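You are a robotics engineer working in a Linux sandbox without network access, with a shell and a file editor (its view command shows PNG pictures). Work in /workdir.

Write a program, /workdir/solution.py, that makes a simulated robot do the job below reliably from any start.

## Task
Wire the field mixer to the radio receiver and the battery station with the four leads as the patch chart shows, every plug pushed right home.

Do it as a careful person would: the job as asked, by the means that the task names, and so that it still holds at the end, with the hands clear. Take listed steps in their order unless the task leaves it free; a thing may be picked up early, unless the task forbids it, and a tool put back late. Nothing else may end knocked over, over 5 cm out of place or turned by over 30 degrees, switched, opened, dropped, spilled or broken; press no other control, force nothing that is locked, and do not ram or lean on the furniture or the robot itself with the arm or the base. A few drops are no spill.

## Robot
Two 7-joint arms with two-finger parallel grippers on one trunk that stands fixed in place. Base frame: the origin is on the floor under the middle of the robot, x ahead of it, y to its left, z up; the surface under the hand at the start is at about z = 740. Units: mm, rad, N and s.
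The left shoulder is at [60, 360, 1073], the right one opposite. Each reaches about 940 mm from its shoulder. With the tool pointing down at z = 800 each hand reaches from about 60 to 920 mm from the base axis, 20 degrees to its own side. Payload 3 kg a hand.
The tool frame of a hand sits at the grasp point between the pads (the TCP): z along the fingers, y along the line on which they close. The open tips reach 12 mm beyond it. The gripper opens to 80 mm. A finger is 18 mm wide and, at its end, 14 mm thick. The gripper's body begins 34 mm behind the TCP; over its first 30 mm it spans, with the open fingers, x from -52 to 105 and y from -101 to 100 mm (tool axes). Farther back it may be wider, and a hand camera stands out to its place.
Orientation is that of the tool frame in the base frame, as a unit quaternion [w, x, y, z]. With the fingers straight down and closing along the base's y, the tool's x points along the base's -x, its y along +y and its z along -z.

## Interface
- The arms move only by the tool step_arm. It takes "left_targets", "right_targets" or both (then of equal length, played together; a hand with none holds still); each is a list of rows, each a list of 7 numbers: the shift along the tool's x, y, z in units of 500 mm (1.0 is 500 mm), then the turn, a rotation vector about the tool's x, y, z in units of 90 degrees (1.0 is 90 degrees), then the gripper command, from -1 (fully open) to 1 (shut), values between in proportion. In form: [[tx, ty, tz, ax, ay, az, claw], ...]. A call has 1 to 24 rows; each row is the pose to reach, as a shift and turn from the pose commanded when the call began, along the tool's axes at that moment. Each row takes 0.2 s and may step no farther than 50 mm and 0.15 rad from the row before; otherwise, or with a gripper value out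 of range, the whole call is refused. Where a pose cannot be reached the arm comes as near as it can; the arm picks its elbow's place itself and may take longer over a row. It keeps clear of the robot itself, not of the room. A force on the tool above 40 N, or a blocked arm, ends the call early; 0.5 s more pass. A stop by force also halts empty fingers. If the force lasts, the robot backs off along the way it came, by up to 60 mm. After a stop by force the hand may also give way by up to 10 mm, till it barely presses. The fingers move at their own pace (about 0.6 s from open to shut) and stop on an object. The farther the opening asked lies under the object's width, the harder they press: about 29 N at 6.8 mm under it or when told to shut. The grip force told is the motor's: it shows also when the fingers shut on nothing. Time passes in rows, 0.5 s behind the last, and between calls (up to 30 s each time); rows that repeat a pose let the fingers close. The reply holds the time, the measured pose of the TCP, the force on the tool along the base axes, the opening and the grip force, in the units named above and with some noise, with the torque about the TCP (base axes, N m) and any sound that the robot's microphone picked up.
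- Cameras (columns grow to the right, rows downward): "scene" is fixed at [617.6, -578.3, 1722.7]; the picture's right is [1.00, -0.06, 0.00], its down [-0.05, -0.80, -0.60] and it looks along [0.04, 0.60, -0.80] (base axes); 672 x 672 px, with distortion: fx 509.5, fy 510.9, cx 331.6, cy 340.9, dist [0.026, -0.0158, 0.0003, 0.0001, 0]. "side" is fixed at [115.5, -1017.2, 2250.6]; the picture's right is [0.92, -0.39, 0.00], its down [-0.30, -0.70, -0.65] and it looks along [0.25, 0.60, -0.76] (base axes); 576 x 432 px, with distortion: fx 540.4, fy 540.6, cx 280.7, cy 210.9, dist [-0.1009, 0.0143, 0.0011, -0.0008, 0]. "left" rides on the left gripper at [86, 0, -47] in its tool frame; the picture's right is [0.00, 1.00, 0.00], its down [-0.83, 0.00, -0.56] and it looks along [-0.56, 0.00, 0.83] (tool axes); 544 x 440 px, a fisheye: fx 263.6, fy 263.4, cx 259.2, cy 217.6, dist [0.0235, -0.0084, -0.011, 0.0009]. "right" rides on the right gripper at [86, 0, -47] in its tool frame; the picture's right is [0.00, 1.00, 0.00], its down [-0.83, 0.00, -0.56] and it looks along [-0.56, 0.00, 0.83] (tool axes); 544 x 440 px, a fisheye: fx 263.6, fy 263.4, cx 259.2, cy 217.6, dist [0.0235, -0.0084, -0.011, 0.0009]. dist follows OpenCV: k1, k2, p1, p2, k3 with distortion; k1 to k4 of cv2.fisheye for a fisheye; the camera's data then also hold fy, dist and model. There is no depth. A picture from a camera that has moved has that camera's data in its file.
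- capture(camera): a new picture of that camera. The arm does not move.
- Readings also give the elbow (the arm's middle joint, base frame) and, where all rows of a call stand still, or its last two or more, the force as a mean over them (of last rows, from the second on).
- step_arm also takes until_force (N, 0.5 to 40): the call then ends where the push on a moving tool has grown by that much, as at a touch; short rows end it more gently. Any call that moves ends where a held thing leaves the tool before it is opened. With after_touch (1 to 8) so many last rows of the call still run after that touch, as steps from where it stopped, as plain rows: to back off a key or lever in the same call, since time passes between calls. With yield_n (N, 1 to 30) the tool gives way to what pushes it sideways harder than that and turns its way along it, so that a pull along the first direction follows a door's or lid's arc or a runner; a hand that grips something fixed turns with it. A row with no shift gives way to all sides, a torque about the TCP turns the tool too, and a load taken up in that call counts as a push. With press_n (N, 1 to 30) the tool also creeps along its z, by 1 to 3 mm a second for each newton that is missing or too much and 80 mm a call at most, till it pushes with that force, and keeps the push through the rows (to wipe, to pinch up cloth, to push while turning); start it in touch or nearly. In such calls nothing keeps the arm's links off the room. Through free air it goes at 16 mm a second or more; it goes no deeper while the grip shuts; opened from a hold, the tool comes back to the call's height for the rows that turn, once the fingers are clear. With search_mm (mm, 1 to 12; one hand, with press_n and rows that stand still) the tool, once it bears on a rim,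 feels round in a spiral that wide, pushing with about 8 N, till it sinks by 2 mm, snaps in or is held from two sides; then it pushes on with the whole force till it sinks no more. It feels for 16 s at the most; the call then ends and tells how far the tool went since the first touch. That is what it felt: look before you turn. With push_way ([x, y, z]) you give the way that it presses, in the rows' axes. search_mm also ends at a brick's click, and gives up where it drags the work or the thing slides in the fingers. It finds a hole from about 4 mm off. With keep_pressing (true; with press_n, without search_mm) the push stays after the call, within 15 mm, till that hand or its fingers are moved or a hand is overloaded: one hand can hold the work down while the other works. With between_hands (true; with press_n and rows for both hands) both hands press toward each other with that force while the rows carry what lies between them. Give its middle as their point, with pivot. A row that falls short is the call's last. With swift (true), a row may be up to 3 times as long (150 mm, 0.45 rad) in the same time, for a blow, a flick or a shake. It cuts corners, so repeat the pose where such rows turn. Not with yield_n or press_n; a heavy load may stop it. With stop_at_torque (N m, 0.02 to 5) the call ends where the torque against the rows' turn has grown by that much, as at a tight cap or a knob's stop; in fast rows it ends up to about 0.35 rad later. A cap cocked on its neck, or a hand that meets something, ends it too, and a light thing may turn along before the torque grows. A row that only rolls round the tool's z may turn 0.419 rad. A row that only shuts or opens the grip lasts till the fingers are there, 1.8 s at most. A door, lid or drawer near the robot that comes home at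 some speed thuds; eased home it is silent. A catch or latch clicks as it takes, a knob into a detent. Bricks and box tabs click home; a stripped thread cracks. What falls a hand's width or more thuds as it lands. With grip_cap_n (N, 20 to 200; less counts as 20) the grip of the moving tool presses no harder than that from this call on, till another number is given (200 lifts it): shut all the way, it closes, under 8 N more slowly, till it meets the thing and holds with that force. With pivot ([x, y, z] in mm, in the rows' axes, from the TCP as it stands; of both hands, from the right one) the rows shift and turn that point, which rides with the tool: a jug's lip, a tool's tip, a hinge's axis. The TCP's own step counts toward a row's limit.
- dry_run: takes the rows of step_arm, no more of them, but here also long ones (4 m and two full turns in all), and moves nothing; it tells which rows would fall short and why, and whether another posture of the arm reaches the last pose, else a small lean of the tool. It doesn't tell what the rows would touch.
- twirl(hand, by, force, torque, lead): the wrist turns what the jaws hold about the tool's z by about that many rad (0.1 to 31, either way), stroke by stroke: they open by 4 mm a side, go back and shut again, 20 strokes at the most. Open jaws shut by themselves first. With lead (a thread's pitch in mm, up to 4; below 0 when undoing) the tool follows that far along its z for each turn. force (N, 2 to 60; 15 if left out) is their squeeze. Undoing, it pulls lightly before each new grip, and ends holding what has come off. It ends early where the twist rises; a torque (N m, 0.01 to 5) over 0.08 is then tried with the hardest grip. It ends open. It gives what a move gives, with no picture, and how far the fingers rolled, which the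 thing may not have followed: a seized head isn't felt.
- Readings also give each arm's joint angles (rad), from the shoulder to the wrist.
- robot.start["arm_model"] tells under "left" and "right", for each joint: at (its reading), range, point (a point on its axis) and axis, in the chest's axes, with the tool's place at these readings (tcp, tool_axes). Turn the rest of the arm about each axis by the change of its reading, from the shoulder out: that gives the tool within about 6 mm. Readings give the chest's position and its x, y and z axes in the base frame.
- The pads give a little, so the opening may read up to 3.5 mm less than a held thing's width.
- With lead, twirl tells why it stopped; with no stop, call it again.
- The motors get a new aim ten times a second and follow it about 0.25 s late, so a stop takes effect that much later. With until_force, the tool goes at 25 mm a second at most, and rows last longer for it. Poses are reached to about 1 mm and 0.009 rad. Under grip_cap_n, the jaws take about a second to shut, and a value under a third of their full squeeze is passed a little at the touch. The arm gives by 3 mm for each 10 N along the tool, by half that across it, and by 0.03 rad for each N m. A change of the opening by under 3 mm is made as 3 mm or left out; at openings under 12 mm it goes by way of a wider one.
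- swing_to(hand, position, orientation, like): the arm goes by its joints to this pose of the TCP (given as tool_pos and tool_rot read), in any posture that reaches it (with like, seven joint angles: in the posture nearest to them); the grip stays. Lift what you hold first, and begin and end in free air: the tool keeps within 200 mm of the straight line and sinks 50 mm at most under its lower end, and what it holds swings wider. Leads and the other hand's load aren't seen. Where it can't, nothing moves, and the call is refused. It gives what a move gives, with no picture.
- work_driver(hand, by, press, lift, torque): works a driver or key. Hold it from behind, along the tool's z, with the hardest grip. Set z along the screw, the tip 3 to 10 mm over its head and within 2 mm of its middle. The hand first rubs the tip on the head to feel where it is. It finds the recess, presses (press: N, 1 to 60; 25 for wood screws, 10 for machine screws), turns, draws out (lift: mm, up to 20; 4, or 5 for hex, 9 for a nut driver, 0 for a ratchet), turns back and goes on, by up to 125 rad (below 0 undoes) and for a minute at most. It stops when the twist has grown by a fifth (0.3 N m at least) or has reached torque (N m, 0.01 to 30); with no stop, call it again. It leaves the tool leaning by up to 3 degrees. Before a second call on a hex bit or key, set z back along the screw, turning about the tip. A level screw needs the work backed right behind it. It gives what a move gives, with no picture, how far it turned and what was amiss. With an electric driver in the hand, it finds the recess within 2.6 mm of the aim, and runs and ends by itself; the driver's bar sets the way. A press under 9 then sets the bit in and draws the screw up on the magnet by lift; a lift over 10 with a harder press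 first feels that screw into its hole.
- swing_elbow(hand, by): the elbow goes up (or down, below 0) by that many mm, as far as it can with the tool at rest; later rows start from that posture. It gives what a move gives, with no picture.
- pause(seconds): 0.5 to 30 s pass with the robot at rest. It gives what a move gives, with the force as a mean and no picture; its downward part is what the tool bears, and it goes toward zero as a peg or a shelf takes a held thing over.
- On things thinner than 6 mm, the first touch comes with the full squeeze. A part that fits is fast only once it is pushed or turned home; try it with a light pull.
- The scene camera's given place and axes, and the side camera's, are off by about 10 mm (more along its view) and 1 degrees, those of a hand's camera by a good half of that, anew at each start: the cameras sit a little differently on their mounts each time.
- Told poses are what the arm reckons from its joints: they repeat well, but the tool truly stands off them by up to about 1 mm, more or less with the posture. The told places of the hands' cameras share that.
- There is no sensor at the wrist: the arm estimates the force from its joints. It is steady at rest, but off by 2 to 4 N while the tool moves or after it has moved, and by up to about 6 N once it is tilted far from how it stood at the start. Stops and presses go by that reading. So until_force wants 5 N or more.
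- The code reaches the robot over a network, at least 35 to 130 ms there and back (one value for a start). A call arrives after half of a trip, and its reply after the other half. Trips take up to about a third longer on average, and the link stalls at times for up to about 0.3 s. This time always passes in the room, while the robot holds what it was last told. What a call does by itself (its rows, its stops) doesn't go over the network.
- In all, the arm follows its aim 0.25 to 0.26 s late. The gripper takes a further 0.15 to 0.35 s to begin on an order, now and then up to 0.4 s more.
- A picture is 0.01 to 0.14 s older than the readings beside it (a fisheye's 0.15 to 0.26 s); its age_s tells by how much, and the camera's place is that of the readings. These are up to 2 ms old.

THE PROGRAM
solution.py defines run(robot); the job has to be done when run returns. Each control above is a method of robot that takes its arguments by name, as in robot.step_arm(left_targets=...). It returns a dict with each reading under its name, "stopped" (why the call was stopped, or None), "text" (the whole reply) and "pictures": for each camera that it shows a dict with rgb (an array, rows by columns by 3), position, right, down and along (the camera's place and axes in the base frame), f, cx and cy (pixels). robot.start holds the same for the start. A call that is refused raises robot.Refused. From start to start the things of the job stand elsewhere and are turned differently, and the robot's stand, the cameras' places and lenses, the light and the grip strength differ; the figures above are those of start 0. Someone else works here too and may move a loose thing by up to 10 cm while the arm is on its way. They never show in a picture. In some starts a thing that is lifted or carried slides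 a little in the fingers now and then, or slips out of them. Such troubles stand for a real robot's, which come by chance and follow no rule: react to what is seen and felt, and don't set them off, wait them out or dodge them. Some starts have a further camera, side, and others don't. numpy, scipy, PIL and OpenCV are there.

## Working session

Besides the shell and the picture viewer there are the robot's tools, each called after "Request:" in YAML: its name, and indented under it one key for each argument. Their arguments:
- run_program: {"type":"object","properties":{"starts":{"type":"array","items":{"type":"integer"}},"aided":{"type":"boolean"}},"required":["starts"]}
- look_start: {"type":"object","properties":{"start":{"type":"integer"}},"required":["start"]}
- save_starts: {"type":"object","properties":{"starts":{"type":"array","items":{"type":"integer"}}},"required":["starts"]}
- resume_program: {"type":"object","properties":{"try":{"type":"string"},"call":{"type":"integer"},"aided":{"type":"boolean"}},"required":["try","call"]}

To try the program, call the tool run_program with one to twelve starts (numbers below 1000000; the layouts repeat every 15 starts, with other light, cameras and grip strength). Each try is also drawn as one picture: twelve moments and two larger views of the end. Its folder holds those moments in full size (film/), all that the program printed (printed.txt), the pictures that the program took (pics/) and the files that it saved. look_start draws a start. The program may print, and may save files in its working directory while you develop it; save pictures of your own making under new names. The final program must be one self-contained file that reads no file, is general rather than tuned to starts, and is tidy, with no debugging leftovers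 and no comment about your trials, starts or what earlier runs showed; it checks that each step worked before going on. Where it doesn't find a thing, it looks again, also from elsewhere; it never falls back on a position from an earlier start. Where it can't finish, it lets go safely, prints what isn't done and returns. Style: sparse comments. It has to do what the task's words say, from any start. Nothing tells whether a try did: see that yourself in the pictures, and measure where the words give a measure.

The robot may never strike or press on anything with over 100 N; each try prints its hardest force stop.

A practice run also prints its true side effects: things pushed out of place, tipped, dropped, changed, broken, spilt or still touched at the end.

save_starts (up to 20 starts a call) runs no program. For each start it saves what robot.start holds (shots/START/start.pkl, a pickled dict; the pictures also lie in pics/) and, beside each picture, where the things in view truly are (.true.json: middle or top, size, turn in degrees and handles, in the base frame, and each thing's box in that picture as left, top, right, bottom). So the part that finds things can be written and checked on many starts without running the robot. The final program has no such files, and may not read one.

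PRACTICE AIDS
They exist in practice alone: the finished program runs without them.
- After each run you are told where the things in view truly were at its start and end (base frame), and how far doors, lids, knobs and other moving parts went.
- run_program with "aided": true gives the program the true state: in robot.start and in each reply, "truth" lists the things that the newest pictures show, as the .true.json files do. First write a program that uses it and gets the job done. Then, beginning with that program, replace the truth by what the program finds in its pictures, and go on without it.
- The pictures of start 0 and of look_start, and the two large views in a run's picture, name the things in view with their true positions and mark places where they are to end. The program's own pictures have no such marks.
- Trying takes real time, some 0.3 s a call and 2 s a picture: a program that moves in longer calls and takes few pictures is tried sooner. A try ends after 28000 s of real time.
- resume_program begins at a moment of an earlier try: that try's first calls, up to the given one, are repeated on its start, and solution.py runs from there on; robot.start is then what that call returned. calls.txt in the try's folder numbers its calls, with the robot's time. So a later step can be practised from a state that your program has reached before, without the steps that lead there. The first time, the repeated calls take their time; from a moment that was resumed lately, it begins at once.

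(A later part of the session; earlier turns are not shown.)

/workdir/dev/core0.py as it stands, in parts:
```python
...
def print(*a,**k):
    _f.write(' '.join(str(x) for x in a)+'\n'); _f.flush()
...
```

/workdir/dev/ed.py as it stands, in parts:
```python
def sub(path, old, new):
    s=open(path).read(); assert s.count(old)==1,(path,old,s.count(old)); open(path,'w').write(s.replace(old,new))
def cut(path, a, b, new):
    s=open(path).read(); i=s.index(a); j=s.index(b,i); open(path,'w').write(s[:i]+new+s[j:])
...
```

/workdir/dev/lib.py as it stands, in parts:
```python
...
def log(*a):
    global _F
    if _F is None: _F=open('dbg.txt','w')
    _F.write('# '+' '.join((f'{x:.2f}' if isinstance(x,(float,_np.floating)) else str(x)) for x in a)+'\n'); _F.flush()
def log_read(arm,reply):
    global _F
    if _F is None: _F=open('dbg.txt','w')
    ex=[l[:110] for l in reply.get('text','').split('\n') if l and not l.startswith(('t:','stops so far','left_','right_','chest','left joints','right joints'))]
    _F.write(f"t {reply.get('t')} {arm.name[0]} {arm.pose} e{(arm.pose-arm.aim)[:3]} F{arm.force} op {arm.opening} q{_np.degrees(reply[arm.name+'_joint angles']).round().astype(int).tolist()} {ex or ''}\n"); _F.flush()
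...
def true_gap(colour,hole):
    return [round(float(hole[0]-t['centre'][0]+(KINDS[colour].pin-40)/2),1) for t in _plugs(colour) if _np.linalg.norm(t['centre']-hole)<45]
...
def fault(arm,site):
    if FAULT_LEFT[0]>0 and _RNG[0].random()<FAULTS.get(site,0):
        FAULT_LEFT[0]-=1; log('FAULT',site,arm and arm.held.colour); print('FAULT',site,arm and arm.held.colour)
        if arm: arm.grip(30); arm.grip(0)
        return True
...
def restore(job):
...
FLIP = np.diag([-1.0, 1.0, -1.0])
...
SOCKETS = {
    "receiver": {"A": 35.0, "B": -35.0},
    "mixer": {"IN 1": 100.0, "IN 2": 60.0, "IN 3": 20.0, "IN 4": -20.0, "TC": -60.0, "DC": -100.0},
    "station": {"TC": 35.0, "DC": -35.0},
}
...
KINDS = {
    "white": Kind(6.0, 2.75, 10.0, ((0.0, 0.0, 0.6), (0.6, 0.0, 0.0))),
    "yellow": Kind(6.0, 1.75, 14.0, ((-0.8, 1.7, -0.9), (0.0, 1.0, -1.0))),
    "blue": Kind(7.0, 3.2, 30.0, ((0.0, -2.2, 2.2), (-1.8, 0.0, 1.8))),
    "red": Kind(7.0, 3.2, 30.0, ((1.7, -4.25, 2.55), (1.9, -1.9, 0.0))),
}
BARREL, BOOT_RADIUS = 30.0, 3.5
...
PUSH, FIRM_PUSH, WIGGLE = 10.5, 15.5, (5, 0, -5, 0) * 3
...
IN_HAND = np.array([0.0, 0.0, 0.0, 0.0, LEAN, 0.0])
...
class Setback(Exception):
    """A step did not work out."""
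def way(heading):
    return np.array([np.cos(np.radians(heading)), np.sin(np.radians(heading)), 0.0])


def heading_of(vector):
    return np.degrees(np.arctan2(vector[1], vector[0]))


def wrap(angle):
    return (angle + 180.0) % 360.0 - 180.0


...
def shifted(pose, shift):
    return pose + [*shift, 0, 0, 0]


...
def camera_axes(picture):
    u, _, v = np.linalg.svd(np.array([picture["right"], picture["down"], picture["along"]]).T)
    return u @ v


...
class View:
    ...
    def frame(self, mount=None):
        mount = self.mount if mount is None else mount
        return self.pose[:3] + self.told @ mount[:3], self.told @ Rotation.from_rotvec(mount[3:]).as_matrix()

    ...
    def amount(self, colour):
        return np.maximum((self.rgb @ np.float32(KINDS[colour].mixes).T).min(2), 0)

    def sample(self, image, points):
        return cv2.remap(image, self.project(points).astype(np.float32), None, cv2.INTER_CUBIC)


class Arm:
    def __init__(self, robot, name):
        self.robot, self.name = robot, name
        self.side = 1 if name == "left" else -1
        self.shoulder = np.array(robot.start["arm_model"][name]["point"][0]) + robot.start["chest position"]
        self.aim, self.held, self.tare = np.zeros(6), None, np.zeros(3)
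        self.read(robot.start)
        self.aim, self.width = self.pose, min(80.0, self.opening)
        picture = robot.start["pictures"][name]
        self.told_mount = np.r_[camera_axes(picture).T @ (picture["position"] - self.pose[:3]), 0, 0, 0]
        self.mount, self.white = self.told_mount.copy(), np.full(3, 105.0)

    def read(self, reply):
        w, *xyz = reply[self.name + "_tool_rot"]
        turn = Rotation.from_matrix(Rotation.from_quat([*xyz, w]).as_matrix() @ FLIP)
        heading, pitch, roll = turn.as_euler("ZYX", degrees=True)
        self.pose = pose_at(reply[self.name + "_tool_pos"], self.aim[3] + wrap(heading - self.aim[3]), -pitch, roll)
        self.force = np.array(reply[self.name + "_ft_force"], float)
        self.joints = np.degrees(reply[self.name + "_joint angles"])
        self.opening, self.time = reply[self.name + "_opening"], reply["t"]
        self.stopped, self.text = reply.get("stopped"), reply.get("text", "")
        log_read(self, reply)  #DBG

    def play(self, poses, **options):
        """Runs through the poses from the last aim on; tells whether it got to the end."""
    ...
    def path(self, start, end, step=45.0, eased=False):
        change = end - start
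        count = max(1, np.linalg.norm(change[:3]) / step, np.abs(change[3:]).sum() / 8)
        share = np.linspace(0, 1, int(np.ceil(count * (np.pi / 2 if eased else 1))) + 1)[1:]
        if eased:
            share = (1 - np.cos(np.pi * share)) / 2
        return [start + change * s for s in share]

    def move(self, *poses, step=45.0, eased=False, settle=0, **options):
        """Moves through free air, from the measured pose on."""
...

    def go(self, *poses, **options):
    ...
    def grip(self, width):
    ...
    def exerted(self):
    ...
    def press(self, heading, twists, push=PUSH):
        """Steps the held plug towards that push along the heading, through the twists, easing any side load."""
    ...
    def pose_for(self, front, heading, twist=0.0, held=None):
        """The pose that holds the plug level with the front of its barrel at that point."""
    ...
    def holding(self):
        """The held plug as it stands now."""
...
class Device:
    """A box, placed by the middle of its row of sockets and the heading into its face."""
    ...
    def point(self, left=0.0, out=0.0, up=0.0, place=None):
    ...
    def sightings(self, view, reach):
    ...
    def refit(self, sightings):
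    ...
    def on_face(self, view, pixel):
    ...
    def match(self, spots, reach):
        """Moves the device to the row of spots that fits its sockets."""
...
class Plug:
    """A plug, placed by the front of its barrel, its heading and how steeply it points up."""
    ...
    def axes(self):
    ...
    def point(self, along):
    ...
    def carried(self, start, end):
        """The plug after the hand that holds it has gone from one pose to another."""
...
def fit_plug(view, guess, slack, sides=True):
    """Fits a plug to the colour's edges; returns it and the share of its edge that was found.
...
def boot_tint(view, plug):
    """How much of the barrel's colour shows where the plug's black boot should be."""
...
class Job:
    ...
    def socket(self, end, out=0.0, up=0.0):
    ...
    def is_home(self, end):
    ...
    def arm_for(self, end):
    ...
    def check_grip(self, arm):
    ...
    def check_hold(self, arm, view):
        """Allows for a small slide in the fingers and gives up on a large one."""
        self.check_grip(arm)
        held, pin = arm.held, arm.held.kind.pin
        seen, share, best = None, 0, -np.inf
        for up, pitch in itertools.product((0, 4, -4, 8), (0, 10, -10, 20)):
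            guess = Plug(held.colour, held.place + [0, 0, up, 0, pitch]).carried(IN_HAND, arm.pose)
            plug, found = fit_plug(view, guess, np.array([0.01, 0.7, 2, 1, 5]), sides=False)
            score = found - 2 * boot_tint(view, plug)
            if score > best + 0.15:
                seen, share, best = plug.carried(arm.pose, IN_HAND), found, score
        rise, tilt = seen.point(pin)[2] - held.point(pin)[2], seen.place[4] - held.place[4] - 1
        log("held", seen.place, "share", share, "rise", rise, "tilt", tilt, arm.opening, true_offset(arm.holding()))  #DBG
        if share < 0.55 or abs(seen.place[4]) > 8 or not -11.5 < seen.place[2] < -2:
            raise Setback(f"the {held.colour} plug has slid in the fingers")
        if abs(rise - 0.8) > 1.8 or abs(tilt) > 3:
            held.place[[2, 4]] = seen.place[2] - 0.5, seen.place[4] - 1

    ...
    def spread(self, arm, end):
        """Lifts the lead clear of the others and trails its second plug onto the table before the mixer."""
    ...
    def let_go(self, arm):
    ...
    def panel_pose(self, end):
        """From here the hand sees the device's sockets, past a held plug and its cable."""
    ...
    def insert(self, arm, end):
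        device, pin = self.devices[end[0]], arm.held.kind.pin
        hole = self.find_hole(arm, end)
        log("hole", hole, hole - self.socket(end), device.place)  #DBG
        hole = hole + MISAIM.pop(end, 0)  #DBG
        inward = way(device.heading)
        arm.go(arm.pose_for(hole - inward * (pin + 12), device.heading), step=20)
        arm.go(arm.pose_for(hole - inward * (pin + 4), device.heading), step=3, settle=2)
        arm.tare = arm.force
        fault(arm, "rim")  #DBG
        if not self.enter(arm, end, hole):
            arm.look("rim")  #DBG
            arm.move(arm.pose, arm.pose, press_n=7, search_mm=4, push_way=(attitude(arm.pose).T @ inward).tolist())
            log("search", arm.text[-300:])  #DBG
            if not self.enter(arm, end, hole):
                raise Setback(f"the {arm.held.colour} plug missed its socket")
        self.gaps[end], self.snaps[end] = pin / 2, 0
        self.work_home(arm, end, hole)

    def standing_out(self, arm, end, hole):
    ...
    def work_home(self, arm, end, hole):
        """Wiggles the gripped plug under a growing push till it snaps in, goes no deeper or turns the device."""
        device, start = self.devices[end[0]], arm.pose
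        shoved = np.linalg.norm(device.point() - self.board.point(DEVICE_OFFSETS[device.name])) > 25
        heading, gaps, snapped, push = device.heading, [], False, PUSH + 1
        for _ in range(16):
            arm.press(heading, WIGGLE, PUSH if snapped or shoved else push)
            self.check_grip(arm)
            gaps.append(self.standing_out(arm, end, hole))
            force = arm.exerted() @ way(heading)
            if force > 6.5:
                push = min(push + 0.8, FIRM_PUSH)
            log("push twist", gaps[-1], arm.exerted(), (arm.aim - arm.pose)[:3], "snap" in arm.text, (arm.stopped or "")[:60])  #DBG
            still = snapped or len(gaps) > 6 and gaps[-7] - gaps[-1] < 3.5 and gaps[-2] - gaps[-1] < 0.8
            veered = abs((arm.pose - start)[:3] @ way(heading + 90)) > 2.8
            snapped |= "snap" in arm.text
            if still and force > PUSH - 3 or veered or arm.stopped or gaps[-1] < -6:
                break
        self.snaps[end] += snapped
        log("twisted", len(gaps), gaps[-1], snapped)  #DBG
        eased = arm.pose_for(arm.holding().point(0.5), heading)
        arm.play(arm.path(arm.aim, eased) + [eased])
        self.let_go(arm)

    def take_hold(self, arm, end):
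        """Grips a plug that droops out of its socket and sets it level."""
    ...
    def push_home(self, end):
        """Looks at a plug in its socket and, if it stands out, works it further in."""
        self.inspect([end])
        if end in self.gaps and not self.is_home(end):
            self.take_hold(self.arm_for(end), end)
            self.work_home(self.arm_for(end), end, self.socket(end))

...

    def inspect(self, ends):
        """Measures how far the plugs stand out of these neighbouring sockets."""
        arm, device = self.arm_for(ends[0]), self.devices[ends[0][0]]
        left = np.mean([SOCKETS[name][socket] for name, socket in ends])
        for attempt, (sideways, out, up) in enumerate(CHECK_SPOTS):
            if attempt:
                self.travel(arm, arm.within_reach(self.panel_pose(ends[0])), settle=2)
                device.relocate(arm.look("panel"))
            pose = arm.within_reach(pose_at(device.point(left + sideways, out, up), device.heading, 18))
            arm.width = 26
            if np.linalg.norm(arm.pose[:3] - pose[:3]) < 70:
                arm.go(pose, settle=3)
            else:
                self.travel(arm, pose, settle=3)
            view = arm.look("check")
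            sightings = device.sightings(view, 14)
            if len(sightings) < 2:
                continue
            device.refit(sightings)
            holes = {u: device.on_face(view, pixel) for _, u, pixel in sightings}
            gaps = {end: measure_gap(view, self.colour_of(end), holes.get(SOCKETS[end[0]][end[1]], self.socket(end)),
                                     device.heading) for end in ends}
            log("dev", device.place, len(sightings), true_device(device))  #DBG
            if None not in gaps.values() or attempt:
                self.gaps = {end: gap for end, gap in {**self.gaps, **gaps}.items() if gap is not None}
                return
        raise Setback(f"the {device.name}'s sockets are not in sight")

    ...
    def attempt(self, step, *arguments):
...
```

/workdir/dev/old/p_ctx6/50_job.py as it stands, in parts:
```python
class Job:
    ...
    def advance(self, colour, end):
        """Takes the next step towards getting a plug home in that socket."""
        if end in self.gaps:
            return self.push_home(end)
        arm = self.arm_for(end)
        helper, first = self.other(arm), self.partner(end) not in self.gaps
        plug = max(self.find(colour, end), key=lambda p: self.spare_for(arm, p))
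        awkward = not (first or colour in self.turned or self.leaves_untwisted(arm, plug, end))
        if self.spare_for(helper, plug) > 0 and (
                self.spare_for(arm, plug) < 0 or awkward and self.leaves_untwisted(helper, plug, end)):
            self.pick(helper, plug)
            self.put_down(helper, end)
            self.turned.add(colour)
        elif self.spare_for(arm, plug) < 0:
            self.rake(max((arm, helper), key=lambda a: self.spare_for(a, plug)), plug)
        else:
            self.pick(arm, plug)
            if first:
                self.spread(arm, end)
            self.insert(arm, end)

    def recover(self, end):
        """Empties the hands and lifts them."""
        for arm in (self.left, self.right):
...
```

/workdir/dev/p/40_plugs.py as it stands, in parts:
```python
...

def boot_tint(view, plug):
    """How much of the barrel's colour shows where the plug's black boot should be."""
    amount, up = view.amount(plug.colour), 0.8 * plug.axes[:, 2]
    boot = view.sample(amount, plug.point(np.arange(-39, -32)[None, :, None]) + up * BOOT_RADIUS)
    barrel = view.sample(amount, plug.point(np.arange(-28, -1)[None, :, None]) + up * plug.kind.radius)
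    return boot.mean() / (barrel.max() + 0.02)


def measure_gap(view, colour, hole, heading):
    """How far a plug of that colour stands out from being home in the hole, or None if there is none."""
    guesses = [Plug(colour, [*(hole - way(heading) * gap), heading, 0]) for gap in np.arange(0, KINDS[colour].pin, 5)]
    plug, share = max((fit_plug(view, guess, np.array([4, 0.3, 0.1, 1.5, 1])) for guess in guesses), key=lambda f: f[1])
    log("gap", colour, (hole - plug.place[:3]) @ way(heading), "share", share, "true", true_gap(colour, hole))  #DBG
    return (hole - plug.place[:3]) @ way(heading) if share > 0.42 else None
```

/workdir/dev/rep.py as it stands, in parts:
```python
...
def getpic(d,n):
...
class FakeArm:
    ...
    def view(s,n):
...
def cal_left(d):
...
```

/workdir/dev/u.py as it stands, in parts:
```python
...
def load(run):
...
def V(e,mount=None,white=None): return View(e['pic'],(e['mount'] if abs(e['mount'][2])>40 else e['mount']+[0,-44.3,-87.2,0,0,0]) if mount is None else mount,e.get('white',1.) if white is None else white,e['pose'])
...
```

```bash
cd /workdir/dev; cat > rep2.py <<'E'
from rep import *
d='../runs/044_start177007'
a,mixer,rec=cal_left(d)
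def pose_of(p):
    ax=np.array([[0,1,0],[-.83,0,-.56],[-.56,0,.83]]); ax/=np.linalg.norm(ax,axis=1,keepdims=True)
    tool=camera_axes(p)@ax
    h,pi,r=Rotation.from_matrix(tool@FLIP).as_euler('ZYX',degrees=True)
    return np.r_[p['position']-tool@[86,0,-47],h,-pi,r]
p=getpic(d,225); pose=pose_of(p); print(pose); v=a.view(225)
held=Plug('white',[22,0,-8,0,0])
for up, pitch in itertools.product((0, 4, -4, 8), (0, 10, -10, 20)):
    guess = Plug(held.colour, held.place + [0, 0, up, 0, pitch]).carried(IN_HAND, pose)
    plug, found = fit_plug(v, guess, np.array([0.01, 0.7, 2, 1, 5]), sides=False)
    print(up,pitch,plug.carried(pose,IN_HAND).place,round(found,2),round(boot_tint(v,plug),2))
E
python rep2.py; cd ..; python dev/held.py 043 2>&1 | tail -12 | cut -c1-200
```

```text
# cal left [39, 13] [ 0.08 -3.17 -4.97] [-0.03  0.02  0.23] [713.99 243.59 791.23   1.45 707.46 503.07 791.03   1.28] 0.15 0.62
[630.41 141.98 790.13   1.46   8.06  -0.07]
0 0 [21.98  0.18 -8.24 -0.27  2.73] 0.88 0.13
0 10 [21.92  0.2  -8.22 -0.23  2.74] 0.88 0.13
0 -10 [ 21.86   0.16  -8.62   0.14 -13.39] 0.69 0.54
0 20 [21.87  0.25 -7.65  0.14 19.06] 0.56 1.25
4 0 [ 21.58   0.15  -8.52   0.12 -13.52] 0.69 0.54
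4 10 [22.67  0.18 -8.44 -0.27  2.97] 0.88 0.13
4 -10 [ 21.19   0.16  -8.4    0.05 -13.78] 0.69 0.54
4 20 [22.96  0.18 -8.52 -0.27  3.13] 0.88 0.13
-4 0 [21.98  0.23 -8.27 -0.2   2.68] 0.88 0.13
-4 10 [21.2   0.27 -7.63  0.14 13.49] 0.56 1.15
-4 -10 [22.27  0.2  -8.35 -0.25  2.73] 0.88 0.12
-4 20 [20.12  0.31 -6.93  0.12 23.72] 0.56 1.21
8 0 [21.93  0.12 -3.36 -0.61 -5.36] 0.38 0.56
8 10 [22.44  0.08 -2.69 -0.42 13.91] 0.56 0.33
8 -10 [ 21.48  -0.52  -2.79  -0.31 -13.59] 0.5 2.92
8 20 [22.95  0.15 -2.83 -0.32 14.15] 0.56 0.33
043:24004 131 red 1 dz 0.7 pitch 6.7 rise 4.1 share 1.00 10.8 0 10*
043:33003 65 red 1 dz 0.2 pitch 6.4 rise 3.5 share 1.00 11.44 0 8*
043:35009 25 white 1 dz 0.0 pitch 7.8 rise 1.4 share 0.88 3.65 0 4*
043:35009 32 white 0 dz -2.0 pitch -1.3 rise -2.2 share 0.88 4.64 0 4*
043:35009 61 blue 0 dz 0.2 pitch 1.2 rise 0.8 share 0.94 12.95 1 8*
043:4057 55 blue 1 dz 1.8 pitch 9.6 rise 6.8 share 0.94 None 0 setback
043:4057 62 blue 1 dz 0.4 pitch -3.5 rise -1.4 share 0.94 11.34 0 8*
043:42014 46 yellow 0 dz -0.3 pitch 0.5 rise -0.2 share 0.94 12.75 1 5*
043:5061 25 white 1 dz 2.0 pitch 6.8 rise 3.1 share 0.88 3.73 0 4*
043:5061 40 yellow 1 dz 1.2 pitch 7.5 rise 3.1 share 0.94 4.92 0 5*
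043:5061 66 red 1 dz 2.0 pitch 11.4 rise 7.9 share 1.00 None 0 setback
043:5061 73 red 1 dz -0.1 pitch -4.5 rise -2.4 share 1.00 11.37 0 11*
```

```bash
cd /workdir; cat > dev/ent.py <<'E'
import glob,re,sys,collections
R=collections.defaultdict(list)
for n in sys.argv[1:]:
  for f in sorted(glob.glob(f'/workdir/runs/{n}_start*/dbg.txt')):
    col=None;pushes=[];tw=[];search=False
    for l in open(f):
        if l.startswith('# ====='): pushes=[];tw=[];search=False;hdr=l
        elif l.startswith('# plugs'): col=l.split()[2]
        elif l.startswith('# search'): search=pushes[-1]
        elif l.startswith('# push twist'): tw.append(float(l.split()[3]))
        elif re.match(r'# push -?\d',l): pushes.append(float(l.split()[2]))
        elif l.startswith('# twisted') and pushes: R[col].append((pushes[-1],search,tw,l.split()[-1],f.split('/')[-2],hdr.split('[')[1].split(']')[0]))
for c,r in R.items():
    r.sort(key=lambda x:-x[0]); print(c,len(r),'median',r[len(r)//2][0],'min',r[-1][0])
    for x in r[:7]+[x for x in r[7:] if x[1]]: print('   ',x[0],x[1],x[2][:7],len(x[2]),*x[3:])
E
python dev/ent.py 038 039 043
```

```text
white 74 median 4.48 min 2.97
    7.16 False [5.56, 5.08, 4.09, 2.04, 0.07, -0.24] 6 True 038_start3042 ('station', 'DC')
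    7.15 False [5.45, 4.67, 1.67, 0.15, -0.03] 5 True 039_start22007 ('station', 'DC')
    7.04 False [5.82, 5.22, 1.95, 0.85] 4 True 038_start8094 ('mixer', 'DC')
    6.97 False [6.48, 6.08, 5.08, 3.68, 3.39, 2.19, 0.48] 12 False 043_start24004 ('mixer', 'DC')
    6.95 False [5.31, 3.84, 1.21, -0.76, -1.07] 5 True 043_start4057 ('mixer', 'DC')
    6.33 False [5.3, 4.31, 1.7, -0.08, -0.47] 5 True 038_start10115 ('mixer', 'DC')
    5.98 False [4.6, 2.3, -0.03, -0.43] 4 True 039_start32012 ('mixer', 'DC')
yellow 70 median 5.42 min 4.13
    12.75 12.75 [4.5, 3.88, 1.25, -0.93, -1.22] 5 True 043_start42014 ('mixer', 'TC')
    11.92 11.92 [4.18, 3.25, 0.46, -1.45, -1.66, -1.93] 6 True 039_start20010 ('station', 'TC')
    7.76 False [6.88, 6.17, 5.22, 4.6, 3.69, 2.76, 2.2] 15 True 043_start43018 ('mixer', 'TC')
    7.57 False [6.48, 5.29, 2.26, 0.19, -0.23] 5 True 039_start32012 ('mixer', 'TC')
    7.01 False [5.69, 3.06, 1.07, 0.64] 4 True 039_start25004 ('mixer', 'TC')
    6.82 False [5.47, 4.75, 3.15, 0.64, -0.03] 5 True 039_start22007 ('mixer', 'TC')
    6.62 False [5.62, 4.54, 1.62, 0.34] 4 True 038_start7088 ('mixer', 'TC')
    5.74 13.87 [4.85, 2.74, 0.15, -0.33] 4 True 038_start8094 ('station', 'TC')
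blue 70 median 11.54 min 10.25
    27.81 27.81 [10.52, 9.34, 8.25, 6.03, 2.63, 0.24, -2.28] 9 True 038_start6072 ('receiver', 'B')
    19.58 False [18.26, 15.86, 13.26, 11.82, 10.85, 9.54, 8.56] 14 True 038_start12130 ('receiver', 'B')
    19.18 False [15.98, 13.16, 11.65, 10.25, 8.98, 6.68, 3.39] 10 True 039_start30000 ('mixer', 'IN 3')
    13.12 False [11.6, 10.5, 9.1, 6.62, 4.19, 1.79, -1.2] 9 True 039_start25004 ('receiver', 'B')
    12.95 29.21 [10.86, 9.86, 7.07, 4.57, 2.08, -0.22, -1.43] 8 True 043_start35009 ('mixer', 'IN 3')
    12.62 False [10.71, 9.34, 7.42, 4.71, 2.21, -0.19, -2.18] 8 True 038_start11126 ('mixer', 'IN 3')
    12.28 False [11.18, 10.61, 9.51, 8.71, 5.72, 3.21, 0.99] 9 True 038_start6072 ('mixer', 'IN 3')
red 70 median 11.53 min 10.53
    13.06 False [11.74, 10.94, 9.61, 8.7, 7.42, 5.82, 4.61] 14 False 043_start42014 ('receiver', 'A')
    12.75 False [10.87, 9.75, 8.45, 6.46, 2.85, 0.52, -2.16] 9 True 043_start35009 ('receiver', 'A')
    12.59 False [11.2, 9.8, 8.79, 7.4, 4.09, 1.57, -1.14] 9 True 039_start32012 ('mixer', 'IN 1')
    12.17 False [10.84, 9.87, 8.4, 5.62, 3.15, 0.35, -1.9] 9 True 039_start35009 ('receiver', 'A')
    12.08 False [10.88, 9.39, 8.41, 5.6, 2.87, 0.57, -2.33] 9 True 043_start30000 ('mixer', 'IN 1')
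    12.04 False [10.69, 9.16, 7.76, 4.64, 2.03, -1.09, -3.26] 8 True 038_start4057 ('mixer', 'IN 1')
    12.0 False [10.81, 9.5, 8.51, 6.51, 3.7, 1.38, -1.0] 9 True 043_start44024 ('mixer', 'IN 1')
```

```bash
cd /workdir/dev; cat > gapst.py <<'E'
from u import *
import re,collections
lib.log=lambda *a:None
rows=[]
for d in sorted(glob.glob('/workdir/runs/043_start*'))+sorted(glob.glob('/workdir/runs/039_start*'))[::2]:
    L=load(d.split('/')[-1].replace('_start',':'))
    lines=[l for l in open(d+'/dbg.txt') if l.startswith('# ')]
    for i,l in enumerate(lines):
        if l.startswith('# pic') and ' check ' in l:
            e=L[int(l.split()[2])]; dev=next((m for m in lines[i+1:i+7] if m.startswith(('# dev','# pic'))),'')
            if not dev.startswith('# dev'): continue
            place=np.array(dev.split('[')[1].split(']')[0].split(),float)
            cols=[m.split()[2] for m in lines[i+1:i+7][:lines[i+1:i+7].index(dev)] if m.startswith('# gap')]
            name='station' if e['cam']=='right' else 'receiver' if place[1]>400 else 'mixer'
            D=Device(name,place); v=V(e); eye=v.frame()[0]
            for s,u_ in SOCKETS[name].items():
                hole=D.point(u_)
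                if abs(wrap(heading_of(hole-eye)-D.heading))>32: continue
                for c in set(cols+['white']):
                    gs=[Plug(c,[*(hole-way(D.heading)*g),D.heading,0]) for g in np.arange(0,KINDS[c].pin,5)]
                    p,sh=max((fit_plug(v,g,np.array([4,.3,.1,1.5,1])) for g in gs),key=lambda f:f[1])
                    am=v.amount(c)
                    bar=v.sample(am,p.point(np.arange(-28,-1)[None,:,None])+0.8*p.axes[:,2]*p.kind.radius)[0]
                    rows.append((c,d[-10:],name,s,(hole-p.place[:3])@way(D.heading),sh,np.percentile(bar,20),np.median(bar),boot_tint(v,p)))
pickle.dump(rows,open('gapst.pk','wb'))
E
timeout 560 python gapst.py; cat > gapst2.py <<'E'
import pickle,numpy as np
np.set_printoptions(precision=2,suppress=True,linewidth=200)
R=pickle.load(open('gapst.pk','rb'))
for c in ('white','yellow','blue','red'):
    r=np.array([x[4:] for x in R if x[0]==c]); good=(r[:,1]>.6)&(r[:,0]>-2.5)
    print(c,len(r),good.sum()); print(' good min',r[good].min(0),'max',r[good].max(0))
    rest=[x for x in R if x[0]==c and not(x[5]>.6 and x[4]>-2.5)]
    a=np.array([x[4:] for x in rest]); print(' rest max',a.max(0),'share>.42:',(a[:,1]>.42).sum(), 'and gap>-2.5', ((a[:,1]>.42)&(a[:,0]>-2.5)).sum())
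    for x in sorted([x for x in rest if x[5]>.35 and x[4]>-2.5],key=lambda x:-x[6])[:6]: print('    ',x[1:4],np.array(x[4:]))
E
python gapst2.py
```

```text
white 585 107
 good min [-0.88  0.65  0.48  0.5   0.06] max [0.88 1.   1.09 1.11 0.16]
 rest max [11.89  0.62  0.33  0.92  0.91] share>.42: 67 and gap>-2.5 51
     ('start20010', 'station', 'TC') [6.71 0.35 0.23 0.23 0.55]
     ('start41020', 'mixer', 'IN 3') [-0.54  0.38  0.18  0.19  0.44]
     ('start44024', 'station', 'TC') [8.05 0.38 0.18 0.19 0.7 ]
     ('_start4057', 'mixer', 'IN 3') [-1.77  0.35  0.18  0.2   0.52]
     ('start34009', 'receiver', 'B') [-2.16  0.41  0.18  0.19  0.44]
     ('start20010', 'mixer', 'IN 3') [-1.64  0.38  0.16  0.17  0.45]
yellow 181 69
 good min [-0.39  0.79  0.35  0.38  0.  ] max [2.21 0.97 0.83 0.88 0.04]
 rest max [11.39  0.41  0.    0.01  1.85] share>.42: 0 and gap>-2.5 0
     ('start30000', 'mixer', 'DC') [-1.41  0.35  0.    0.    0.49]
     ('start44024', 'mixer', 'IN 4') [ 4.71  0.41 -0.    0.    0.16]
blue 207 68
 good min [-0.48  0.91  0.75  0.81 -0.  ] max [0.4  1.   1.4  1.49 0.02]
 rest max [29.85  0.56  0.04  0.09  2.36] share>.42: 25 and gap>-2.5 24
     ('start42014', 'mixer', 'IN 1') [17.69  0.41  0.04  0.06  0.7 ]
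     ('start30000', 'mixer', 'IN 1') [28.16  0.41  0.03  0.09  0.67]
     ('start22007', 'mixer', 'IN 1') [25.52  0.47  0.03  0.07  0.53]
     ('start42014', 'mixer', 'IN 4') [15.45  0.47  0.02  0.03  0.6 ]
     ('start34009', 'mixer', 'IN 2') [29.69  0.41  0.01  0.08  0.28]
     ('start30000', 'mixer', 'IN 1') [26.21  0.41  0.01  0.06  0.8 ]
red 184 70
 good min [-0.37  0.79  0.66  0.72  0.  ] max [11.24  1.    1.19  1.28  0.05]
 rest max [11.53  0.44  0.    0.    0.98] share>.42: 1 and gap>-2.5 1
     ('start41020', 'mixer', 'IN 2') [ 1.1   0.44 -0.    0.   -0.01]
     ('start22007', 'mixer', 'IN 2') [-1.57  0.38 -0.    0.    0.01]
```

```bash
cd /workdir/dev; cp -r p p_before9; cat > e9.py <<'E'
from ed import *
cut(P,'def boot_tint','def measure_gap','''def tints(view, plug):
    """How much of the plug's colour shows along its barrel, and where its black boot should be."""
    amount, up = view.amount(plug.colour), 0.8 * plug.axes[:, 2]
    barrel = view.sample(amount, plug.point(np.arange(-28, -1)[None, :, None]) + up * plug.kind.radius)
    boot = view.sample(amount, plug.point(np.arange(-39, -32)[None, :, None]) + up * BOOT_RADIUS)
    return barrel, boot.mean()


''')
sub(P,'''    log("gap", colour, (hole - plug.place[:3]) @ way(heading), "share", share, "true", true_gap(colour, hole))  #DBG
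    return (hole - plug.place[:3]) @ way(heading) if share > 0.42 else None
''','''    gap, (barrel, boot) = (hole - plug.place[:3]) @ way(heading), tints(view, plug)
    log("gap", colour, gap, "share", share, "contrast", np.percentile(barrel, 20) - boot, "true", true_gap(colour, hole))  #DBG
    return gap if gap > -2.5 and share > 0.42 and np.percentile(barrel, 20) - boot > 0.15 else None
''')
sub(J,'''            score = found - 2 * boot_tint(view, plug)
''','''            barrel, boot = tints(view, plug)
            score = found - 2 * boot / (barrel.max() + 0.02)
''')
E
python e9.py; cat ed.py; python build.py; sed -n '/^def tints/,$p' p/40_plugs.py
cat > rep3.py <<'E'
from rep import *
d='../runs/044_start177007'
a,mixer,rec=cal_left(d)
for n in (246,268,281,302,312,321,789,793,797):
    v=a.view(n); s=mixer.sightings(v,14); mixer.refit(s)
    holes={u:mixer.on_face(v,p) for _,u,p in s}
    print(n,measure_gap(v,'white',holes.get(-100,mixer.point(-100)),mixer.heading))
E
python rep3.py
```

```text
def sub(path, old, new):
    s=open(path).read(); assert s.count(old)==1,(path,old,s.count(old)); open(path,'w').write(s.replace(old,new))
def cut(path, a, b, new):
    s=open(path).read(); i=s.index(a); j=s.index(b,i); open(path,'w').write(s[:i]+new+s[j:])
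D,B,R,C,P,J=['/workdir/dev/p/'+n+'.py' for n in('00_dbg','10_base','20_rings','30_chart','40_plugs','50_job')]
def tints(view, plug):
    """How much of the plug's colour shows along its barrel, and where its black boot should be."""
    amount, up = view.amount(plug.colour), 0.8 * plug.axes[:, 2]
    barrel = view.sample(amount, plug.point(np.arange(-28, -1)[None, :, None]) + up * plug.kind.radius)
    boot = view.sample(amount, plug.point(np.arange(-39, -32)[None, :, None]) + up * BOOT_RADIUS)
    return barrel, boot.mean()


def measure_gap(view, colour, hole, heading):
    """How far a plug of that colour stands out from being home in the hole, or None if there is none."""
    guesses = [Plug(colour, [*(hole - way(heading) * gap), heading, 0]) for gap in np.arange(0, KINDS[colour].pin, 5)]
    plug, share = max((fit_plug(view, guess, np.array([4, 0.3, 0.1, 1.5, 1])) for guess in guesses), key=lambda f: f[1])
    gap, (barrel, boot) = (hole - plug.place[:3]) @ way(heading), tints(view, plug)
    log("gap", colour, gap, "share", share, "contrast", np.percentile(barrel, 20) - boot, "true", true_gap(colour, hole))  #DBG
    return gap if gap > -2.5 and share > 0.42 and np.percentile(barrel, 20) - boot > 0.15 else None


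# cal left [39, 13] [ 0.08 -3.17 -4.97] [-0.03  0.02  0.23] [713.99 243.59 791.23   1.45 707.46 503.07 791.03   1.28] 0.15 0.62
# gap white 2.73 share 0.85 contrast 0.51 true []
246 2.7276045065302528
# gap white 2.41 share 0.76 contrast 0.53 true []
268 2.4135275945819674
# gap white 2.60 share 0.76 contrast 0.44 true []
281 2.60057996570812
# gap white 2.35 share 0.74 contrast 0.40 true []
302 2.3524440195713994
# gap white -9.79 share 0.32 contrast 0.01 true []
312 None
# gap white -9.93 share 0.47 contrast 0.02 true []
321 None
# gap white -8.69 share 0.32 contrast 0.00 true []
789 None
# gap white -10.94 share 0.32 contrast 0.12 true []
793 None
# gap white -10.20 share 0.44 contrast 0.12 true []
797 None
```

```bash
cd /workdir/dev; cat > e10.py <<'E'
from ed import *
sub(J,'''        arm.tare = arm.force
        fault(arm, "rim")  #DBG
''','''        arm.tare, arm.snapped = arm.force, False
        fault(arm, "rim")  #DBG
''')
sub(J,'''        self.gaps[end], self.snaps[end] = pin / 2, 0
        self.work_home(arm, end, hole)
''','''        self.gaps[end] = pin / 2
        deep = self.standing_out(arm, end, hole) < pin - 4.5
        self.work_home(arm, end, hole)
        self.leave(arm, end, arm.snapped or deep)
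''')
sub(J,'''        heading, gaps, snapped, push = device.heading, [], False, PUSH + 1
        for _ in range(16):
            arm.press(heading, WIGGLE, PUSH if snapped or shoved else push)
''','''        heading, gaps, push = device.heading, [], PUSH + 1
        for _ in range(16):
            snapped = arm.snapped
            arm.press(heading, WIGGLE, PUSH if snapped or shoved else push)
''')
sub(J,'''            snapped |= "snap" in arm.text
''','')
sub(J,'''        self.snaps[end] += snapped
        log("twisted", len(gaps), gaps[-1], snapped)  #DBG
        eased = arm.pose_for(arm.holding().point(0.5), heading)
        arm.play(arm.path(arm.aim, eased) + [eased])
        self.let_go(arm)
''','''        self.snaps[end] += arm.snapped
        log("twisted", len(gaps), gaps[-1], arm.snapped)  #DBG

    def leave(self, arm, end, secure):
        """Lets go of a plug in its socket, or takes it out again if it may be jammed askew in the socket's mouth."""
        if not secure:
            self.draw_out(arm, end)
            raise Setback(f"the {arm.held.colour} plug would not go home")
        eased = arm.pose_for(arm.holding().point(0.5), self.devices[end[0]].heading)
        arm.play(arm.path(arm.aim, eased) + [eased])
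        self.let_go(arm)

    def draw_out(self, arm, end):
        heading = self.devices[end[0]].heading
        self.gaps[end] = arm.held.kind.pin / 2
        for _ in range(22):
            if self.standing_out(arm, end, self.socket(end)) < arm.held.kind.pin + 4:
                arm.press(heading, WIGGLE, -PUSH)
                self.check_grip(arm)
                log("push pull", self.standing_out(arm, end, self.socket(end)), arm.exerted(), (arm.aim - arm.pose)[:3])  #DBG
        if not arm.move(shifted(arm.pose, way(heading) * -40), step=4, until_force=8):
            raise Setback(f"the {arm.held.colour} plug would not come out of its socket")
        del self.gaps[end]
''')
sub(J,'''        arm.tare = arm.force
        arm.grip(0)
        plug = Plug''','''        arm.tare, arm.snapped = arm.force, False
        arm.grip(0)
        plug = Plug''')
cut(J,'''        self.inspect([end])
        if end in self.gaps and not self.is_home(end):''','''    def inspect(self, ends):''','''        arm = self.arm_for(end)
        self.inspect([end])
        if end in self.gaps and not self.is_home(end):
            self.take_hold(arm, end)
            self.work_home(arm, end, self.socket(end))
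            self.leave(arm, end, arm.snapped or arm.held.kind.pin > 20)

    def lay_afresh(self, end):
        """Draws a plug out of its socket again, to lift the lead's other plug out of an awkward place."""
        arm = self.arm_for(end)
        self.inspect([end])
        if end in self.gaps:
            self.take_hold(arm, end)
            self.draw_out(arm, end)
            arm.go(self.panel_pose(end), step=20)
            self.spread(arm, end)
            self.insert(arm, end)

''')
sub(B,'''        self.aim, self.held, self.tare = np.zeros(6), None, np.zeros(3)
''','''        self.aim, self.held, self.tare, self.snapped = np.zeros(6), None, np.zeros(3), False
''')
sub(B,'''        self.stopped, self.text = reply.get("stopped"), reply.get("text", "")
''','''        self.stopped = reply.get("stopped")
        self.text = reply.get("text", "")  #DBG
        self.snapped |= "heard: " in reply.get("text", "") and "snap" in reply["text"].partition("heard: ")[2].partition("\\n")[0]
''')
E
python e10.py; grep -h "heard" ../runs/0*/dbg.txt | grep -o "heard: [^']*" | sort | uniq -c; grep -h "snap" ../runs/0*/dbg.txt | grep -v "heard: snap\|push twist" | cut -c1-300 | head -5; grep -h "^# search" ../runs/04*/dbg.txt | head -2 | cut -c1-400
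```

```text
     44 heard: pop
    558 heard: snap
      4 heard: thud
# search [4.538, -2.618]
# search  [4.538, -2.443]
```

```bash
cd /workdir/dev; grep -h -A6 "^# search" ../runs/043_start42014/dbg.txt | cut -c1-260 | head -8; grep -h "sank\|felt\|spiral" ../runs/0*/dbg.txt | grep -o "stopped in row.*" | cut -c1-200 | sed 's/[0-9]\+/N/g; s/left\|right/X/' | sort | uniq -c
```

```text
# search  [4.538, -2.443]
the left tool went since the first touch: [7.8, 0.6, 1.1]
chest position: [-0.0, -0.2, 1073.1]
chest axes: [[1.0, 0.0, 0.0], [0.0, 1.0, 0.0], [0.0, 0.0, 1.0]]
stopped in row 2 (left hand): it sank and bears again, or is held from two sides; the commanded pose is now the measured one
t 410.6 l [658.6  183.2  799.8    0.24   7.68  -0.13] e[-1.87 -0.17 -0.06] F[-7.8  0.2  0.8] op 10.5 q[27, 35, -10, 115, 8, 23, 12] 
# push twist 4.50 [ 8.  -1.2 -1. ] [1.87 0.17 0.06] False 
      4 stopped in row N (X hand): it sank and bears again, or is held from two sides; the commanded pose is now t']
      6 stopped in row N (X hand): it sank and bears again, or is held from two sides; the commanded pose is now th']
     10 stopped in row N (X hand): it sank and bears again, or is held from two sides; the commanded pose is now the measured one
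```

```bash
cd /workdir/dev; cat > e11.py <<'E'
from ed import *
cut(B,'''        self.snapped |= "heard: "''','''        log_read''','''        self.snapped |= "snap" in reply.get("text", "")
''')
E
python e11.py; cat > tail_push.py <<'E'
def run(robot):
    job = restore(Job(robot))
    end=('mixer','DC')
    for _ in range(6):
        if not job.is_home(end): job.attempt(job.advance,end)
    job.inspect([end])
E
python build.py debug 44:177007 206 tail_push.py
```

```text
(no output)
```

Request:
resume_program:
  try: "044_start177007"
  call: 206
  aided: true

```text
start 177007: the program ran to its end; ended at 516 s after 70 calls; force stops 0; side effects: none; picture: runs/046_start177007/film.png
truly, at the start (base frame, mm): red lead middle [640.0, 894.0, 743.0]; red plug middle [693.0, 773.0, 747.0], turned 31.0 degrees; red plug middle [729.0, 795.0, 747.0], turned 31.0 degrees; blue lead middle [487.0, 882.0, 743.0]; blue plug middle [488.0, 749.0, 747.0], turned 8.0 degrees; blue plug middle [530.0, 756.0, 747.0], turned 8.0 degrees; yellow lead middle [863.0, -340.0, 743.0]; yellow plug middle [816.0, -225.0, 746.0], turned -166.0 degrees; yellow plug middle [857.0, -216.0, 746.0], turned -166.0 degrees; white lead middle [719.0, -339.0, 743.0]; white plug middle [672.0, -225.0, 746.0], turned -167.0 degrees; white plug middle [713.0, -216.0, 746.0], turned -167.0 degrees; battery station middle [768.0, -5.0, 797.0], turned -89.0 degrees; work board middle [678.0, 243.0, 745.0], turned -89.0 degrees; radio receiver middle [758.0, 500.0, 826.0], turned -89.0 degrees; field mixer middle [763.0, 245.0, 793.0], turned -89.0 degrees
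truly, at the end (base frame, mm): red lead middle [640.0, 894.0, 743.0]; red plug middle [693.0, 773.0, 747.0], turned 31.0 degrees; red plug middle [729.0, 795.0, 747.0], turned 31.0 degrees; blue lead middle [487.0, 882.0, 743.0]; blue plug middle [488.0, 749.0, 747.0], turned 8.0 degrees; blue plug middle [530.0, 756.0, 747.0], turned 8.0 degrees; yellow lead middle [863.0, -340.0, 743.0]; yellow plug middle [816.0, -225.0, 746.0], turned -166.0 degrees; yellow plug middle [857.0, -216.0, 746.0], turned -166.0 degrees; white lead middle [610.0, 66.0, 782.0]; white plug middle [707.0, -41.0, 791.0], turned -76.0 degrees; white plug middle [716.0, 137.0, 791.0], turned 94.0 degrees; field mixer middle [771.0, 243.0, 793.0], turned -84.0 degrees; work board middle [680.0, 243.0, 745.0], turned -89.0 degrees; battery station middle [770.0, -5.0, 797.0], turned -88.0 degrees; patch chart middle [955.0, 267.0, 873.0], turned -91.0 degrees
Setback: the white plug would not go home.
```

```bash
cd /workdir; cut -c1-200 runs/046_start177007/dbg.txt | grep -v "^t \|# pic\|push down" ; grep "^t " runs/046_start177007/dbg.txt | grep "\['" | grep -v "head pan" | cut -c1-250
```

```text
# ===== advance [('mixer', 'DC')] call 206
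# gap white 2.72 share 0.88 contrast 0.53 true [6.2]
# dev [718.45 240.7  790.97   3.88] 5 [[718.8, 240.6, 4.0]]
# levelled [ 3.6 -0.4  0.2] [(array([-3.29,  0.3 ,  2.87]), 83)]
# push twist 2.66 [11.4 -0.5 -2.8] [ 2.2   0.34 -0.07] False 
# push twist 2.18 [8.2 1.3 0.9] [1.96 0.58 0.3 ] False 
# push twist 1.69 [8.7 0.3 0.3] [2.84 0.64 0.47] False 
# push twist 0.02 [11.5  1.3  1.1] [2.62 1.04 0.27] False 
# push twist -0.75 [11.6  1.4 -0.9] [2.72 1.58 0.32] False 
# push twist -1.76 [ 9.3  1.9 -0.3] [2.81 1.64 0.24] False 
# push twist -3.09 [10.   3.9  0.1] [3.15 2.49 0.45] False 
# push twist -4.97 [14.1  2.5  0.2] [2.79 2.34 0.64] False 
# twisted 8 -4.97 False
# push pull -4.38 [3.3 2.7 1.7] [0.4  1.8  0.12]
# push pull -1.31 [4.8 6.6 0.1] [0.51 1.29 0.22]
# push pull 0.27 [ 1.1  0.  -0.1] [-0.79 -0.01  0.1 ]
# push pull 3.44 [-0.1 -0.4  0.3] [-0.59 -0.41 -0.1 ]
# push pull 6.15 [0.9 0.3 0.9] [-0.84 -0.41 -0.4 ]
# push pull 9.45 [0.6 1.6 0.2] [-0.54 -0.62 -0.2 ]
# push pull 12.45 [-1.1  0.8  0.5] [-0.53 -0.72 -0.  ]
# push pull 15.09 [0.4 1.7 0.8] [-0.63 -0.   -0.6 ]
# SETBACK the white plug would not go home
# ===== advance [('mixer', 'DC')] call 238
# plugs white [(array([467., 114., 746.,  50.]), 1.01)]
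# plugs white [(array([468., 116., 746.,  50.]), 0.99)]
# closer [466.56 114.38 746.23  50.87   0.  ] 0.94 False [(array([ 0.14,  0.24, -0.23]), 90)]
# lower 0.84 [ 0.43  0.09  1.74  0.05 -0.15 -0.05] [-0.6  1.   1.2] 
# held0 [21.74  0.   -8.04  0.    0.  ] 10.60 181.46
# dev [721.81 239.27 790.86   5.76] 5 [[722.0, 238.0, 6.0]]
# held [21.74  0.33 -9.02  0.06  1.58] share 0.88 rise -0.71 tilt 0.58 10.60 [(array([-0.36,  0.18, -1.34]), 90)]
# hole [731.3  139.54 791.17] [ 0.   -0.03 -0.03] [721.25 239.06 791.2    5.76]
# push 12.12 [ 0.8  0.3 -0.1] [ 0.63  0.5  -0.09] 
# push 9.42 [ 3.1 -0.5 -1.4] [ 0.41  0.65 -0.79] 
# push 8.11 [ 4.6  0.3 -1.4] [ 1.24  0.46 -0.79] 
# push 7.23 [ 7.9  0.1 -2.4] [ 2.01  0.64 -0.69] 
# push 7.03 [ 9.   0.  -2.6] [ 2.55  0.82 -0.33] 
# push twist 5.33 [ 6.5  0.9 -1.6] [ 1.56  0.84 -0.02] False 
# push twist 4.62 [ 6.3  2.  -0.7] [2.49 0.88 0.14] False 
# push twist 1.71 [4.2 1.8 0.6] [1.26 0.83 0.1 ] False 
# push twist -0.50 [ 6.3  0.7 -0.9] [ 1.33  0.55 -0.05] True 
# push twist -0.68 [10.  -0.7 -1.5] [ 2.31  0.86 -0.05] False 
# twisted 5 -0.68 True
# ===== advance [('mixer', 'DC')] call 272
# gap white 0.80 share 1.00 contrast 0.53 true [1.1]
# dev [721.89 239.   790.64   5.87] 5 [[723.0, 238.0, 6.0]]
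# gap white 0.64 share 0.91 contrast 0.47 true [1.2]
# dev [722.02 239.01 790.74   5.87] 5 [[723.0, 238.0, 6.0]]
t 505.9 l [710.2  137.   800.3    5.64   8.04  -0.05] e[-1.33 -0.55  0.05] F[-6.2  1.1  1.2] op 10.6 q[17, 43, 2, 100, -9, 30, 32] ['heard: snap']
```

```bash
cd /workdir/dev; python build.py debug
```

```text
(no output)
```

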